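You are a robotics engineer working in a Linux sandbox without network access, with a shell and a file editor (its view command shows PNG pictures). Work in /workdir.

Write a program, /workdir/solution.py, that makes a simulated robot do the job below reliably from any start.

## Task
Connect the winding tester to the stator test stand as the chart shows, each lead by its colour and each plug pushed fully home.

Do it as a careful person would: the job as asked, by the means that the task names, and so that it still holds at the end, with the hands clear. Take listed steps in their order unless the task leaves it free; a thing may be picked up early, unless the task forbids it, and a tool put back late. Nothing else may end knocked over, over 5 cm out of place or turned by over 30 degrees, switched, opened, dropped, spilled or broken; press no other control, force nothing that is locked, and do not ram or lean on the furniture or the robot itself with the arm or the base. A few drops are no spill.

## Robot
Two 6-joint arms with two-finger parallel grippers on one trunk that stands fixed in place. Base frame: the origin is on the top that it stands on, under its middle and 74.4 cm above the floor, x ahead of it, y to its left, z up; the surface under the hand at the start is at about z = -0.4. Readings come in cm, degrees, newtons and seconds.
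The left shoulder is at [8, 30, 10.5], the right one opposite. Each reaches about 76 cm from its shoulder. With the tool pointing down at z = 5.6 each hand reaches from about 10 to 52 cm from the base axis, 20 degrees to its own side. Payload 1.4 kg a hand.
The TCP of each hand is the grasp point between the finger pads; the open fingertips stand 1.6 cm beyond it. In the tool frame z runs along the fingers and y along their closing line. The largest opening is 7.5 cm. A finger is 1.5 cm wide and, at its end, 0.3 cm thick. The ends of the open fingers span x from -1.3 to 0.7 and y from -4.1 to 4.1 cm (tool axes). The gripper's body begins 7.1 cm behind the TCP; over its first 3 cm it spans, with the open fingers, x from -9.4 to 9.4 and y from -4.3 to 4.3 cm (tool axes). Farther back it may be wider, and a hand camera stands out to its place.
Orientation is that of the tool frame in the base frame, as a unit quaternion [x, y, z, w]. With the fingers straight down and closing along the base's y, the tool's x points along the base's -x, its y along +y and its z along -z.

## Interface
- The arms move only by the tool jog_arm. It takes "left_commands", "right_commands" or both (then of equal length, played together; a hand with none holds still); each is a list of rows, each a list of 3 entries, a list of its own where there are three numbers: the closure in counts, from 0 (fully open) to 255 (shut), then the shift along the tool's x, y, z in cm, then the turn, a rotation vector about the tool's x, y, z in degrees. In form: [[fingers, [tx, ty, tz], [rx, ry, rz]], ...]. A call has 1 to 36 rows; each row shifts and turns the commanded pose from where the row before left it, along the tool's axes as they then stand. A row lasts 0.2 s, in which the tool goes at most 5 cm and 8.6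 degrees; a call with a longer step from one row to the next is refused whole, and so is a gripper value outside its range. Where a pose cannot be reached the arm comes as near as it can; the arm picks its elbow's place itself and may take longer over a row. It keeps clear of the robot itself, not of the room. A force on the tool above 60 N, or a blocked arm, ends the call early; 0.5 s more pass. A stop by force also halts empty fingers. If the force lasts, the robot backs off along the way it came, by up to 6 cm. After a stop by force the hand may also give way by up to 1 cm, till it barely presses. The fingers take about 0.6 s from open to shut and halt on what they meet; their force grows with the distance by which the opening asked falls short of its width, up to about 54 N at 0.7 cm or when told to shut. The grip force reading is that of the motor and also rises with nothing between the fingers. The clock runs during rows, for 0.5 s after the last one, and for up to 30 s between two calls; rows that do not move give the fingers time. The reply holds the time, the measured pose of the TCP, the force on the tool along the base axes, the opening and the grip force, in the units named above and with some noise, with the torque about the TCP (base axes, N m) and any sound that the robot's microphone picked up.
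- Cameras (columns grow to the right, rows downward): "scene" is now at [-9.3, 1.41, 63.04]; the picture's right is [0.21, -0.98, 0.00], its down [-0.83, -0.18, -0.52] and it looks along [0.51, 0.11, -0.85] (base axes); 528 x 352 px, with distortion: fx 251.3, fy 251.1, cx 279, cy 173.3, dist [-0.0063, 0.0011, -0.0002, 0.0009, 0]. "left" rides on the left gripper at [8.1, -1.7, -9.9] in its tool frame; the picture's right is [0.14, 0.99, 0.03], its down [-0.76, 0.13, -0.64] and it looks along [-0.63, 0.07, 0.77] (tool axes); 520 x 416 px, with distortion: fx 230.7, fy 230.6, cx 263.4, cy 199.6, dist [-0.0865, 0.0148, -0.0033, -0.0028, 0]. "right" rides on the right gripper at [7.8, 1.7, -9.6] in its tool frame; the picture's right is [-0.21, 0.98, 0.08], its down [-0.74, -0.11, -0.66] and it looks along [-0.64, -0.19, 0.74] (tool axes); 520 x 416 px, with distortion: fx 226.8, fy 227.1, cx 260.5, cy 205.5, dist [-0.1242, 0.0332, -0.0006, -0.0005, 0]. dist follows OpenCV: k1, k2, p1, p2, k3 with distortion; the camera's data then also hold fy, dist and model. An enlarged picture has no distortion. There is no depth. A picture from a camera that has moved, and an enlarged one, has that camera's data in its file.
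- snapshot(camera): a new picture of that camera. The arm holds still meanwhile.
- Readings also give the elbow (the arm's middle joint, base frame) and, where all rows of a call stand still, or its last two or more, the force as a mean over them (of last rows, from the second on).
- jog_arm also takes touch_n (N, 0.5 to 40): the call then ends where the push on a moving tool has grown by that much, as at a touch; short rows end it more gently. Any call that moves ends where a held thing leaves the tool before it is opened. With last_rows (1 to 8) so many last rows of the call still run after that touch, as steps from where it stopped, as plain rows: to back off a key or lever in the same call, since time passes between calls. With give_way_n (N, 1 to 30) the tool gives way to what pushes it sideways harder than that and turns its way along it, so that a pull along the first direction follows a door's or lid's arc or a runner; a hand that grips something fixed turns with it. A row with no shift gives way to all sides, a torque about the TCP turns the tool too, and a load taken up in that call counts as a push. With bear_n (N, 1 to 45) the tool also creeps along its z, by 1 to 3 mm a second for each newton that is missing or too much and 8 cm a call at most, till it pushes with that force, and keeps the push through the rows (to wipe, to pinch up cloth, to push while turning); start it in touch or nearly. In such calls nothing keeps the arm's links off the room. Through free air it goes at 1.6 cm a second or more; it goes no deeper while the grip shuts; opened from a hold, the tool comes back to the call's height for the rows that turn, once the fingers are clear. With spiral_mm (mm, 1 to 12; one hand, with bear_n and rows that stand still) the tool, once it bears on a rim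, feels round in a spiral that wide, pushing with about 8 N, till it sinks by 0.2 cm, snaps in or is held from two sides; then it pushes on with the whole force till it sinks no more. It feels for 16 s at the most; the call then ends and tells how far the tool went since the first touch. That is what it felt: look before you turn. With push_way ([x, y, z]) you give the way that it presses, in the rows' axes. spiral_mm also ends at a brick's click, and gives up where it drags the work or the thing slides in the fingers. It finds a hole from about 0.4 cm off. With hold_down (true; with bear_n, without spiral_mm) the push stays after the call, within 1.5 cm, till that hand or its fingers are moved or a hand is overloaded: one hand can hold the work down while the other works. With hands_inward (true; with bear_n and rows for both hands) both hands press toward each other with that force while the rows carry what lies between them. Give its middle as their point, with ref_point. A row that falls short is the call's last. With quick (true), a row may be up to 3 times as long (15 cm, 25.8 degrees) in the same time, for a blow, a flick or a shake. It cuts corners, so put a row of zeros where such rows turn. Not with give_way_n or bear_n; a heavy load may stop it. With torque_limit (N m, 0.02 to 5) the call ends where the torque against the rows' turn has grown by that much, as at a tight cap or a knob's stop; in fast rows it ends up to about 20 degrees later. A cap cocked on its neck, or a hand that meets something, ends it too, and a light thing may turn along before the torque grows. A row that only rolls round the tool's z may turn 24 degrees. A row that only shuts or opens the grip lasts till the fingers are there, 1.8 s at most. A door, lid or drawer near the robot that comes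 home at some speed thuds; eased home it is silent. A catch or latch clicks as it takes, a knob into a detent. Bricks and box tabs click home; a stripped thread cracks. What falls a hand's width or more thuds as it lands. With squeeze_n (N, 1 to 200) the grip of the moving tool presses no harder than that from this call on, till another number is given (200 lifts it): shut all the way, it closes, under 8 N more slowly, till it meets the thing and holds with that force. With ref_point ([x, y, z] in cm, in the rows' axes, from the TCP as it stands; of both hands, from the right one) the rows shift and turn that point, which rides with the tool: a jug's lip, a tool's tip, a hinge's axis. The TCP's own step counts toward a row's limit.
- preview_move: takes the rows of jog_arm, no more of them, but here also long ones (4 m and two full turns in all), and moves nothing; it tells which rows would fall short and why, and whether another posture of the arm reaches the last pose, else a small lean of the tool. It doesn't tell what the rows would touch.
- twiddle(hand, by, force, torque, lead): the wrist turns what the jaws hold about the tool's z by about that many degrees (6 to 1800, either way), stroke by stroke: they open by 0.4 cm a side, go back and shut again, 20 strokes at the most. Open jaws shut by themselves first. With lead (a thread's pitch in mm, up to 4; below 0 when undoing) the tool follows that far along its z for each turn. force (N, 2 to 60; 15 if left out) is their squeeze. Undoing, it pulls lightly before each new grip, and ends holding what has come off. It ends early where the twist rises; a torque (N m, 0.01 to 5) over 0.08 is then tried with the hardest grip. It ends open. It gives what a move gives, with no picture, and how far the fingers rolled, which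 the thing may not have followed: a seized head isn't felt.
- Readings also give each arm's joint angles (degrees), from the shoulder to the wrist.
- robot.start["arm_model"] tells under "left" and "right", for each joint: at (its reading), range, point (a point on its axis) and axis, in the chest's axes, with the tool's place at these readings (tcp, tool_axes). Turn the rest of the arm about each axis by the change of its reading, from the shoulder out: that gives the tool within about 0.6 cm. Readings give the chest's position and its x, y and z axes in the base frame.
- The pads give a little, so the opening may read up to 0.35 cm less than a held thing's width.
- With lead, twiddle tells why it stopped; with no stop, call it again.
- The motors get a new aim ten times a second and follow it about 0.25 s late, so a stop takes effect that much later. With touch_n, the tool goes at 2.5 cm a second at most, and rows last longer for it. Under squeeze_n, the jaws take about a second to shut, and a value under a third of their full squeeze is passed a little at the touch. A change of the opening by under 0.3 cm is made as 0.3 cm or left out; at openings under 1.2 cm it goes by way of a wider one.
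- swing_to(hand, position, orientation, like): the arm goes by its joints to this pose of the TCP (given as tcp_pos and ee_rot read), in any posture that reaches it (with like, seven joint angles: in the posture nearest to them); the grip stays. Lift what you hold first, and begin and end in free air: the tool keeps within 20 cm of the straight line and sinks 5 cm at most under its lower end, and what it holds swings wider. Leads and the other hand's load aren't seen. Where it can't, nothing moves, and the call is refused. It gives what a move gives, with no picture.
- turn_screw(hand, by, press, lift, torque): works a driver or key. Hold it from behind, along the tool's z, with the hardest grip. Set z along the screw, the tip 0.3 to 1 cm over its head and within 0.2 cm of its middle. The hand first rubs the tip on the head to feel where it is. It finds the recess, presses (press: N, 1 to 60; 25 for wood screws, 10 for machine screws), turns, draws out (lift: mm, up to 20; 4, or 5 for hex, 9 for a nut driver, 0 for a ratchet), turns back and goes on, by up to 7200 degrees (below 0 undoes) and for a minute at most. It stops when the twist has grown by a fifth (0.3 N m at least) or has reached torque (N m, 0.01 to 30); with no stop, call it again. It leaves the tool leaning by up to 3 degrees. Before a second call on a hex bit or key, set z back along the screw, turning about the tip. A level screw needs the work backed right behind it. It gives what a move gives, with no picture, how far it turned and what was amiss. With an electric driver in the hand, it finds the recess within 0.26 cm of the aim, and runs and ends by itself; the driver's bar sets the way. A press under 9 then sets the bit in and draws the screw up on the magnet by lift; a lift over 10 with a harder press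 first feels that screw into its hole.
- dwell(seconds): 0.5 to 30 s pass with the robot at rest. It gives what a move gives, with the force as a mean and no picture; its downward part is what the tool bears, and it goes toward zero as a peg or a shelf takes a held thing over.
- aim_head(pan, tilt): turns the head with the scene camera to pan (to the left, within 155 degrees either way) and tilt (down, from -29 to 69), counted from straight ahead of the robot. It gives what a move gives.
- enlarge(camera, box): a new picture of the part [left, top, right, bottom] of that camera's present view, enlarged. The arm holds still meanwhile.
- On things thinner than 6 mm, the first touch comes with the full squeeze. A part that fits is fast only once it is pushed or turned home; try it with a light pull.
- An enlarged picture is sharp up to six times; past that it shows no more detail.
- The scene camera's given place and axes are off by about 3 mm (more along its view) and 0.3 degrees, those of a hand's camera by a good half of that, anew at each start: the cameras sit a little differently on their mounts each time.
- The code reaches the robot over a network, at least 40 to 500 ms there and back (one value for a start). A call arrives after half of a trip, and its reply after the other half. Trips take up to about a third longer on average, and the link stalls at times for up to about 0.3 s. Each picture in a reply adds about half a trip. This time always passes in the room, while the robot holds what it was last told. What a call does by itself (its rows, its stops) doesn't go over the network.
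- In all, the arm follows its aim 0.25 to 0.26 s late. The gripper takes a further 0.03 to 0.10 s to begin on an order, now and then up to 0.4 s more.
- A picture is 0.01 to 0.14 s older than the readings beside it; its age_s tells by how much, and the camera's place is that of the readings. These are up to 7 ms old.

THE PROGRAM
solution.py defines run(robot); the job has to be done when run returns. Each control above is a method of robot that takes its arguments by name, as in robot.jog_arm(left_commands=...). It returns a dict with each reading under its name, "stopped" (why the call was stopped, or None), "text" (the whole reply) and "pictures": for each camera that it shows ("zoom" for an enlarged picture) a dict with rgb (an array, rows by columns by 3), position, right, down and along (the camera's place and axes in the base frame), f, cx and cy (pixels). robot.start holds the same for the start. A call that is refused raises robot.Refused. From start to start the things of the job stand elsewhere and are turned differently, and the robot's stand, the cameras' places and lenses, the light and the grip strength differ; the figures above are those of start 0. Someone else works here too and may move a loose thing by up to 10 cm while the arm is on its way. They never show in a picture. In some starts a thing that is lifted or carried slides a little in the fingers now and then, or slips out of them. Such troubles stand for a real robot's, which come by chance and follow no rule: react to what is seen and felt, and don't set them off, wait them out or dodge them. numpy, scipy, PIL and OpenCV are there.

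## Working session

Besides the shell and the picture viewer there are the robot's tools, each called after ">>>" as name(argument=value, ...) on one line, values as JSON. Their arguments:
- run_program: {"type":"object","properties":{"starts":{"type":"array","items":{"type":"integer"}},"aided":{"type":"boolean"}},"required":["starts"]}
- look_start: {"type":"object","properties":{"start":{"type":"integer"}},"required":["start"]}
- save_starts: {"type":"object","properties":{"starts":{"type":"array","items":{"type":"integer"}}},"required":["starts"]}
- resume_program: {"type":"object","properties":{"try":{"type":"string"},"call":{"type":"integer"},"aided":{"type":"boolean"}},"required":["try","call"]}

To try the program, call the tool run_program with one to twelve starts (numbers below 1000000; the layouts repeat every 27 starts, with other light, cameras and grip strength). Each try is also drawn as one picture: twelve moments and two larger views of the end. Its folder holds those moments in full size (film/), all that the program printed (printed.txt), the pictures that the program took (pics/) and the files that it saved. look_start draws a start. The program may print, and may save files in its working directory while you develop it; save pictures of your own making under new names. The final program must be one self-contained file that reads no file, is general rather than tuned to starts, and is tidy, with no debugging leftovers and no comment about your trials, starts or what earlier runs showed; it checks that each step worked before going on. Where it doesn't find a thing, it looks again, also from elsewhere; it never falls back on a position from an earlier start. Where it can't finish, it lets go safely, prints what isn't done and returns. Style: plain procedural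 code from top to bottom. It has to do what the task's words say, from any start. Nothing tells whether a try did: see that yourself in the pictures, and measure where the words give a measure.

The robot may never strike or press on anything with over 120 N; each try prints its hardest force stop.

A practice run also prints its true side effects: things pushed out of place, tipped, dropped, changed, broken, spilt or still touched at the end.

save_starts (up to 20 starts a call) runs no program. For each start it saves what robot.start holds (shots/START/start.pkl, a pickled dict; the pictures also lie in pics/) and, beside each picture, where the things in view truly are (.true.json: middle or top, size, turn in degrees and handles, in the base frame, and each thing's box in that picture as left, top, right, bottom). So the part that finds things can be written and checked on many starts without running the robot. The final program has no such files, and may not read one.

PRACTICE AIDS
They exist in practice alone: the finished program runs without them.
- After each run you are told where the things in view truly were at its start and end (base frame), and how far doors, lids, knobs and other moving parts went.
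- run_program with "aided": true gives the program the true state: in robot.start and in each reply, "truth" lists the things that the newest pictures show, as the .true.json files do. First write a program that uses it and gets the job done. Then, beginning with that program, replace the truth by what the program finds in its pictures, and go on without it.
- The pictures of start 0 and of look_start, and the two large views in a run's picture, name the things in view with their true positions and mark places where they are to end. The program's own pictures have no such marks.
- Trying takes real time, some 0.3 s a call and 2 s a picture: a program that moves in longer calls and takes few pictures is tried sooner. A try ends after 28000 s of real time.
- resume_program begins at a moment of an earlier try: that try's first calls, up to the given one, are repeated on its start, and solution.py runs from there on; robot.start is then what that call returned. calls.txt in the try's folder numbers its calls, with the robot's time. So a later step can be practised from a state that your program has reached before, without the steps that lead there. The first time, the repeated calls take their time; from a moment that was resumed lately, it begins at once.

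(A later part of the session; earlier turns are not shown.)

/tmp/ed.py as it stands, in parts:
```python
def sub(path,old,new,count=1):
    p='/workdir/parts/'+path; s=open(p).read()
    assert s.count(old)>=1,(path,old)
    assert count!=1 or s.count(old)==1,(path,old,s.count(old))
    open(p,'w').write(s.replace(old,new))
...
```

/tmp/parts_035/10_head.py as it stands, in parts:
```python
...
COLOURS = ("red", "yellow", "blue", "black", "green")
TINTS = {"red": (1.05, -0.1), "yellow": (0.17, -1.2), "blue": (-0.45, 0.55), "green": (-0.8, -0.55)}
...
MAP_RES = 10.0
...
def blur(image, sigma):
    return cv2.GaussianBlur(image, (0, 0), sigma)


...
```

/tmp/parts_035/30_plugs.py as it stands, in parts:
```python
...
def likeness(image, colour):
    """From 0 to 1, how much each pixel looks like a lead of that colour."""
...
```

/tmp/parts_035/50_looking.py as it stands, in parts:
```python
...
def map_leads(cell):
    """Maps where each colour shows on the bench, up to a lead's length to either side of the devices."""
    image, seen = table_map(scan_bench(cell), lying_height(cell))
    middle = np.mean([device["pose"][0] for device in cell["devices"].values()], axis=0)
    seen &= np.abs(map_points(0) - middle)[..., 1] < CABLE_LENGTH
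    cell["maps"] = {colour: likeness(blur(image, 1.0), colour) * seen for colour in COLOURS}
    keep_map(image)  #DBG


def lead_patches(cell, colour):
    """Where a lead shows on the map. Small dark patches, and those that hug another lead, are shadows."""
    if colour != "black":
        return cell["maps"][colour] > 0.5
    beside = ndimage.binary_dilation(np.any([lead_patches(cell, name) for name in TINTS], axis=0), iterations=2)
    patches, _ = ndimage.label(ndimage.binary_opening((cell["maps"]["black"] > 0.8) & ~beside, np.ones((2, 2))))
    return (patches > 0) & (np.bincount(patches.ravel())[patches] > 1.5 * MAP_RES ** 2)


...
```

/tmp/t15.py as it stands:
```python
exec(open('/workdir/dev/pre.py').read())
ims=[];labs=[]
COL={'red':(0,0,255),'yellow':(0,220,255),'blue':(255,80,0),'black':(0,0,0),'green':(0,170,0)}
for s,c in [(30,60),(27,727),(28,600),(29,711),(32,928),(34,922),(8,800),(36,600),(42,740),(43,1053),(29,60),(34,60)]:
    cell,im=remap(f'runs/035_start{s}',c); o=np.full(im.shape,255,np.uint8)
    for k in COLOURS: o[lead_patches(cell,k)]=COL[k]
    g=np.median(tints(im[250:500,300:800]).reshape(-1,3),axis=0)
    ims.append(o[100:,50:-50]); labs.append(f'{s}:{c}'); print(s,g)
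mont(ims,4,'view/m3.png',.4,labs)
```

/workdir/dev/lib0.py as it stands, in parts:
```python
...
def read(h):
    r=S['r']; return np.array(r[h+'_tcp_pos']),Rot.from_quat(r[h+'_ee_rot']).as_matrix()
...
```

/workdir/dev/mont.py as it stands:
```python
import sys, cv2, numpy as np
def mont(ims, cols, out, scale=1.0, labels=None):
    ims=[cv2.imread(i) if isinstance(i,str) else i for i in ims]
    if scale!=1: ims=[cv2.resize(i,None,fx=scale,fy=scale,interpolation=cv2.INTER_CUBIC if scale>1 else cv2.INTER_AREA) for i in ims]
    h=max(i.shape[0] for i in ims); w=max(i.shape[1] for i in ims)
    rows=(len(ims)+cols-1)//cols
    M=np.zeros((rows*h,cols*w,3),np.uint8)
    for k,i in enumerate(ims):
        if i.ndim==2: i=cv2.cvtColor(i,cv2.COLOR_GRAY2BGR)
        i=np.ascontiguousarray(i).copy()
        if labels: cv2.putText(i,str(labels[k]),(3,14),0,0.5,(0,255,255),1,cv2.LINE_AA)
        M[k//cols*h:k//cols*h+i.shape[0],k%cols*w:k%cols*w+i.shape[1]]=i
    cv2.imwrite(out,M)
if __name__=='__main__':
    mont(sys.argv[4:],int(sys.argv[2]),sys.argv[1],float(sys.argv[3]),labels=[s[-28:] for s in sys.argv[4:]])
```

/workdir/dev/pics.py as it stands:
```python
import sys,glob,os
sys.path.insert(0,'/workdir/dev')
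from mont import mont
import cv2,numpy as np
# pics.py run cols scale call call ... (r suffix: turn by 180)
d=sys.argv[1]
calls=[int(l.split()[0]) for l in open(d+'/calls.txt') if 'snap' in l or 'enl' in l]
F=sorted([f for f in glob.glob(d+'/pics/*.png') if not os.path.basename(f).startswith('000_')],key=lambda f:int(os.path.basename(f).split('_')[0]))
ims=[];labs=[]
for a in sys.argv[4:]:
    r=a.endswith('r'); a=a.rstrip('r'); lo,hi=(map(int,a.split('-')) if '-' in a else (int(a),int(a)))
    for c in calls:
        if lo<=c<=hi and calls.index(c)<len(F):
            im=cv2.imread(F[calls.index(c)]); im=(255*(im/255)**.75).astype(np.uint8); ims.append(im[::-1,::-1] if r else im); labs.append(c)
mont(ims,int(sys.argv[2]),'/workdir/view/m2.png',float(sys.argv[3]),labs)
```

View /workdir/view/m3.png

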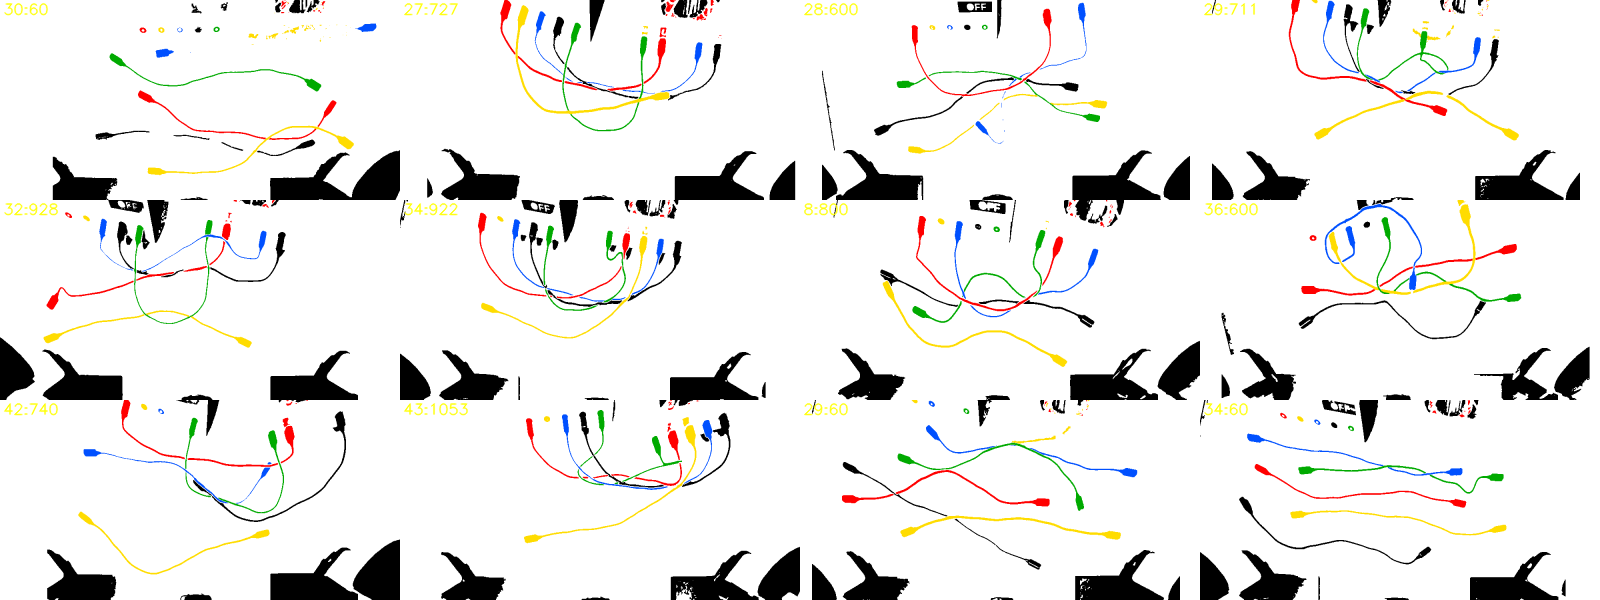

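```bash
cd /workdir && python3 - <<'EOF'
exec(open('/workdir/dev/ed.py').read())
L='50_looking.py'
sub(L,'''    cell["maps"] = {colour: likeness(blur(image, 1.0), colour) * seen for colour in COLOURS}
''','''    bench, smooth = np.median(image[seen], axis=0) + 1, blur(image, 1.0)
    balanced = smooth * (bench.mean() / bench) ** 0.8
    cell["maps"] = {colour: likeness(balanced if colour in TINTS else smooth, colour) * seen for colour in COLOURS}
''')
sub(L,'''    patches, _ = ndimage.label(ndimage.binary_opening((cell["maps"]["black"] > 0.8) & ~beside, np.ones((2, 2))))
    return (patches > 0) & (np.bincount(patches.ravel())[patches] > 1.5 * MAP_RES ** 2)
''','''    dark = cell["maps"]["black"] * ~beside
    patches, _ = ndimage.label(ndimage.binary_opening(dark > 0.5, np.ones((2, 2))))
    return (patches > 0) & (np.bincount(patches.ravel(), (dark > 0.8).ravel())[patches] > 1.5 * MAP_RES ** 2)
''')
EOF
python3 /tmp/t15.py >/dev/null; grep -E "seat" runs/035_start*/log.txt | awk '$6=="True"{k=$4" "$5; n[k]++; if($8<=0.12)u[k]++; else {s[k]+=$7; if($7>m[k])m[k]=$7; if($7>.3)b[k]++}} END{for(k in n)print k,n[k],"unseen",u[k]+0,"mean",s[k]/n[k],"max",m[k],">.3:",b[k]+0}'; grep "seat tester blue" runs/035_start36/log.txt | awk '{printf "%s %s/%s ",$1,$7,$8}'; echo; for s in 29 34; do grep -E "seat stand black|candidate black" runs/035_start$s/log.txt | tail -9 | cut -c1-90; done
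```

```text
stand green 132 unseen 0 mean 0.133712 max 0.30 >.3: 0
stand red 108 unseen 0 mean 0.150833 max 0.25 >.3: 0
stand blue 118 unseen 0 mean 0.147119 max 0.25 >.3: 0
tester yellow 29 unseen 0 mean 0.268276 max 0.35 >.3: 14
tester green 148 unseen 0 mean 0.120541 max 0.27 >.3: 0
tester blue 127 unseen 0 mean 0.12252 max 0.49 >.3: 1
stand yellow 35 unseen 0 mean 0.184286 max 0.27 >.3: 0
tester black 77 unseen 0 mean 0.143506 max 0.23 >.3: 0
stand black 59 unseen 4 mean 0.103051 max 0.26 >.3: 0
tester red 114 unseen 0 mean 0.134825 max 0.25 >.3: 0
[125 0.13/0.43 [147 0.11/0.43 [207 0.12/0.43 [269 0.12/0.44 [310 0.13/0.43 [331 0.13/0.43 [382 0.13/0.43 [421 0.12/0.43 [493 0.12/0.50 [562 0.14/0.42 [596 0.13/0.43 [609 0.15/0.44 [643 0.13/0.43 [709 0.14/0.43 [736 0.15/0.44 [801 0.15/0.44 [841 0.15/0.45 [901 0.15/0.45 [956 0.14/0.40 [1008 0.15/0.40 [1049 0.49/0.33 [1141 0.12/0.32 [1221 0.18/0.49 
[737 1178s] candidate black [31.5  -3.43  0.11] -100.52 0.79 0.28
[738 1178s] candidate black [ 63.33 -30.68   0.11] -20.00 0.78 0.33
[739 1178s] candidate black [  8.47 -20.39   0.11] 0.32 0.77 0.45
[759 1222s] candidate black [ 39.16 -23.95   0.11] -177.59 1.08 0.18
[760 1222s] candidate black [49.33  3.68  0.11] -175.73 0.94 0.41
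[761 1222s] candidate black [46.71  6.61  0.11] 176.82 0.84 0.32
[762 1222s] candidate black [ 63.52 -30.76   0.11] -19.94 0.80 0.34
[763 1222s] candidate black [  8.48 -20.39   0.11] 0.38 0.77 0.44
[764 1222s] candidate black [47.57 11.15  0.11] -143.87 0.76 0.12
[920 1480s] candidate black [28.83 -5.02  0.09] -71.91 0.97 0.27
[921 1480s] candidate black [45.4   7.53  0.09] -171.58 0.90 0.42
[922 1480s] candidate black [14.07 49.25  0.09] 1.96 0.86 0.04
[923 1480s] candidate black [ 38.59 -20.28   0.09] 174.50 1.06 0.42
[924 1480s] candidate black [42.69 10.23  0.09] 179.26 1.00 0.24
[925 1480s] candidate black [ 63.18 -24.53   0.09] -17.11 0.98 0.35
[926 1480s] candidate black [28.8  -4.98  0.09] -71.24 0.97 0.28
[927 1480s] candidate black [45.7   7.57  0.09] -171.55 0.90 0.41
[928 1480s] candidate black [14.26 49.45  0.09] 2.92 0.86 0.06
```

View /workdir/view/m3.png

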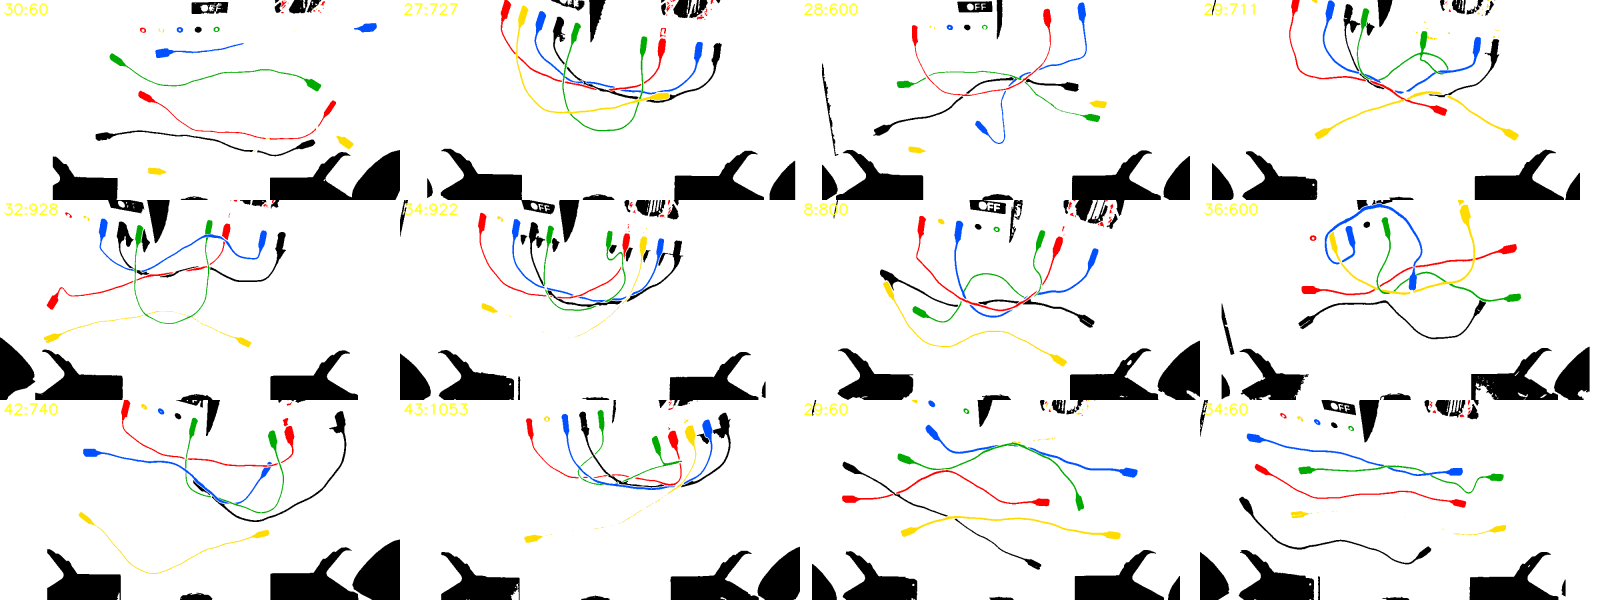

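```bash
cd /workdir && python3 - <<'EOF'
exec(open('/workdir/dev/ed.py').read())
sub('50_looking.py','''{colour: likeness(balanced if colour in TINTS else smooth, colour) * seen for colour in COLOURS}''','''{colour: np.maximum(likeness(smooth, colour), likeness(balanced, colour)) * seen for colour in COLOURS}''')
EOF
F='s/  +/ /g; s/ [0-9]+s\]/]/; s/\. / /g; s/array//g'
grep -E "\] (bear|PUSH|touch|sits|follow tester)" runs/035_start43/log.txt | sed -E "$F" | awk -F'[][]' '$2>510&&$2<680||$2>1130' | sed -E 's/\{.*//; s/(PUSH) \w+ \w+/\1/' | cut -c1-90; echo; dev/f.sh 035_start32 488 531 "line|travel" | grep -E "PUSH|FED|bear|sits|NO|drive . 2[0-9]" | sed -E 's/tcp.*F/F/; s/(PUSH) \w+ \w+/\1/'| cut -c1-110; grep -h "seat.*False" runs/035_start*/log.txt | awk '{printf "%s %s/%s ",$5,$7,$8}'
```

```text
[513] sits True -0.26 0.04 1.60
[525] PUSH 6 [ 0.66 -0 -0.24] [ 1.26 -0.31 0.97] [-3.3 -0.7 0 ]
[529] touch [-0.23 -0.11 0.25] [-0.1 0 -1 ]
[535] bear 5 [-0.77 -0.03 -1.54] [-0.4, -0.3, 25.7]
[537] PUSH 6 [ 0.95 0.01 -0.3 ] [0.06 0.06 0.1 ] [-1.1 1.1 -0.2]
[539] PUSH 8 [ 1.13 0.02 -0.27] [ 0.17 0.02 -0.4 ] [-1.3 0.8 0.2]
[541] PUSH 10 [ 1.25 0.06 -0.23] [ 0.72 -0.01 -1.53] [-1.9 0.1 1.5]
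[560] follow tester (0, 0) [46.25 7.48 6.39] 
[585] touch [-0.37 0.05 0.22] [-0.1 0 -1 ]
[591] bear 5 [-0.89 0.26 -1.54] [6.0, 1.9, 27.4]
[593] PUSH 6 [ 1.22 0.03 -0.03] [0.05 0.04 0.18] [-1.4 1.2 -0.4]
[595] PUSH 8 [ 1.36 0.04 -0.04] [-0 0.02 -0.17] [-1.3 1.3 0.3]
[597] PUSH 10 [ 1.47 0.05 -0.03] [ 0.39 0.02 -0.7 ] [-1.3 1.2 0.7]
[616] follow tester (0, 0) [46.66 7.45 5.59] 
[646] touch [-0.15 -0.08 0.23] [-0.1 0 -1 ]
[652] bear 5 [-0.74 -0.01 -1.56] [-3.6, -1.0, 23.6]
[654] PUSH 6 [ 1.27 0.04 -0.02] [0.02 0.08 0.27] [-1.2 1 0.1]
[673] follow tester (0, 0) [46.65 7.44 5.6 ] 
[1134] sits True -0.54 0.12 1.18
[1154] touch [ 0.25 -0.18 0.25] [-0.1 0 -1 ]
[1160] bear 5 [-1.29 -0.26 -0.89] [-2.5, -0.9, 20.8]
[1162] PUSH 6 [1.18 0.05 0.02] [0.03 0.11 0.17] [-1.6 0.4 0.2]
[1164] PUSH 8 [ 1.29 0.07 -0.05] [ 0.8 0.06 -1.24] [-1.9 0 1.7]
[1183] follow tester (0, 0) [47.91 7.63 4.24] 
[1210] touch [ 0.11 -0.23 0.75] [-0.1 0 -1 ]
[1216] bear 5 [-1.18 -0.29 -0.91] [2.5, 0.9, 21.5]
[1218] PUSH 6 [ 1.2 -0.02 -0.03] [ 0.24 0.11 -0.31] [-1.7 0.2 0.5]
[1220] PUSH 8 [ 1.28 -0 -0.06] [ 0.74 0.01 -1.11] [-1.9 0.2 1.2]
[1239] follow tester (0, 0) [48.76 7.64 2.69] 

[488] sits True 0.07 -0.04 0.15
[496] FED green stand wanted [-0.85 0 0.1 ] tip [ 0.03 0.01 -0.02] next 2.50 0.00
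[498] FED green stand wanted [-0.85 0 0.1 ] tip [ 1.49 0.03 -0.01] next 4.00 4.00
[500] drive l 27 q [ 50 27 95 28 117 44.] lead [-0.81 3.9 0.43 0.23 1.9 -0.09] F [-11.0, 5.1, 8.1] w 1.29
[501] PUSH 6 [ 1.57 0.02 -0.07] [0.13 0.23 0.33] [-1.2 1.2 -0.7]
[502] drive l 26 q [ 49 28 94 28 117 44.] lead [-1.56 4.7 1.21 -0.38 2 -0.25] F [-13.0, 4.8, 11.7] w 1.29
[503] PUSH 8 [ 1.57 0.02 -0.09] [0.07 0.04 0 ] [-0.8 1.3 -0.5]
[504] drive l 21 q [ 50 28 95 28 117 44.] lead [-2.2 5.54 1.3 -0.17 1.79 -0.26] F [-15.8, 4.5, 15.3] w 1.29
[505] PUSH 10 [ 1.58 0.02 -0.12] [ 0 0.03 -0.02] [-0.8 1.1 -0.5]
[506] drive l 21 q [ 50 28 95 27 117 44.] lead [-2.6 5.75 0.61 -1.35 3.07 -0.33] F [-17.6, 5.8, 15.5] w 1.29
[507] PUSH 12 [ 1.58 0.02 -0.14] [0.05 0.02 0.05] [-1.1 0.9 -0.5]
[508] drive l 21 q [ 49 28 94 28 117 44.] lead [-2.89 5.47 0.97 -3.88 4.7 -0.44] F [-20.2, 5.9, 15.7] w 1.29
[509] PUSH 14 [ 1.58 0.02 -0.2 ] [0.07 0.01 0.09] [-1.1 1.3 -0.5]
[510] drive l 21 q [ 49 28 94 28 117 44.] lead [-3.23 5.29 0.96 -5.91 6.16 -0.41] F [-21.4, 6.7, 15.8] w 1.29
[511] PUSH 16 [ 1.59 0.01 -0.23] [0.09 0.02 0.05] [-1.2 1.6 -0.5]
[512] drive l 21 q [ 49 28 94 27 116 44.] lead [-3.57 5.51 0.12 -6.86 7.57 -0.59] F [-22.8, 6.3, 15.2] w 1.29
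[513] PUSH 18 [ 1.6 0 -0.22] [ 0.15 0.01 -0.19] [-1.7 1.4 -0.1]
[514] drive l 21 q [ 48 28 94 26 117 43.] lead [-3.91 5.08 -0.36 -8.42 8.75 0.24] F [-24.3, 6.4, 13.7] w 1.32
[515] PUSH 21 [ 1.75 0.05 -0.19] [ 0.57 0.09 -1.14] [-1.5 0.3 0.8]
[518] drive r 20 q [ -1 30 77 53 11 -75.] lead [ 0.29 1.55 -1.43 1.61 -0.87 -2.33] F [-5.9, 3.2, -2.2] w 7.47
[525] bear 5 [-0.24 0.29 -0.01] [-2.0, 6.7, 0.3]
[526] drive l 27 q [ 48 28 95 25 115 41.] lead [-1.08 4.13 -0.06 0.67 1.84 -0.4 ] F [-11.3, 5.9, 9.2] w 1.32
[527] PUSH 6 [ 1.63 0.01 -0.21] [0 0.04 0.13] [-1.4 1 -0.6]
[528] bear 7 [-0.25 0.3 -0.05] [2.1, 3.1, 2.2]
[529] drive l 26 q [ 48 28 95 26 115 41.] lead [-1.54 4.86 0.88 -0.11 1.91 -0.4 ] F [-13.6, 5.6, 12.6] w 1.29
[530] NO PANEL {'calls': 530, 'pics': 195, 'marks': 18, 'kept': 5, 'good': 5, 'med': 0.007, 'round': 9, 'merit
green 0.46/0.44 green 0.44/0.44 green 0.40/0.42 blue 0.12/0.32 blue 0.18/0.49 blue 0.75/0.46 blue 0.35/0.44 black 0.43/0.51 yellow 0.59/0.46 yellow 0.43/0.45 
```

```bash
cd /workdir && python3 - <<'EOF'
import glob,re
for d in sorted(glob.glob('runs/035_start*')):
    o=[]
    for l in open(d+'/log.txt'):
        w=re.sub(r'[][]',' ',l).split()
        if len(w)<3: continue
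        if w[2]=='==': o=[]
        if w[2]=='PUSH': o.append(f"{w[5]}:{float(w[6])*100:.0f}")
        if w[2]=='PLUGGED' and len(o)>4: print(d[14:],w[3][:3],w[4][0],w[5][0],' '.join(o))
EOF
python3 dev/pics.py runs/035_start32 3 1 501r 549-550 582r
```

```text
27 red s T 6:55 8:107 10:113 12:120 14:130 16:158
32 gre s F 6:157 8:157 10:158 12:158 14:158 16:159 18:160 21:175 6:163
34 red s T 6:123 8:137 10:148 12:165 14:187
36 yel t T 6:133 8:134 10:135 12:138 14:140 16:139 18:144
36 blu t F 6:111 8:111 10:110 12:111 14:111 16:111 18:111 21:111 6:111 8:111 10:111 12:111 14:111 16:111 18:112 21:112 24:114
36 blu t F 6:111 8:110 10:110 12:110 14:111 6:111 8:112 10:111 12:112 14:112 16:112 18:112 21:112 24:115
38 gre s T 6:122 8:130 10:137 12:160 14:182
40 blu s T 6:110 8:123 10:139 12:154 14:172 16:194
43 blu s T 6:89 8:108 10:117 12:130 14:147 16:169
43 bla s T 6:16 8:67 10:83 12:96 14:116 16:132 18:145 21:176
8 blu s T 6:91 8:102 10:111 6:121 8:130 10:137 12:146 14:158 16:173 18:192
8 gre s T 6:117 6:132 8:145 10:158 12:177
8 bla t T 6:95 8:117 10:130 12:143 14:159
8 bla s T 6:71 6:101 8:117 10:127 12:139 14:158
8 yel t T 6:93 8:114 10:125 12:137 14:149 16:163
```

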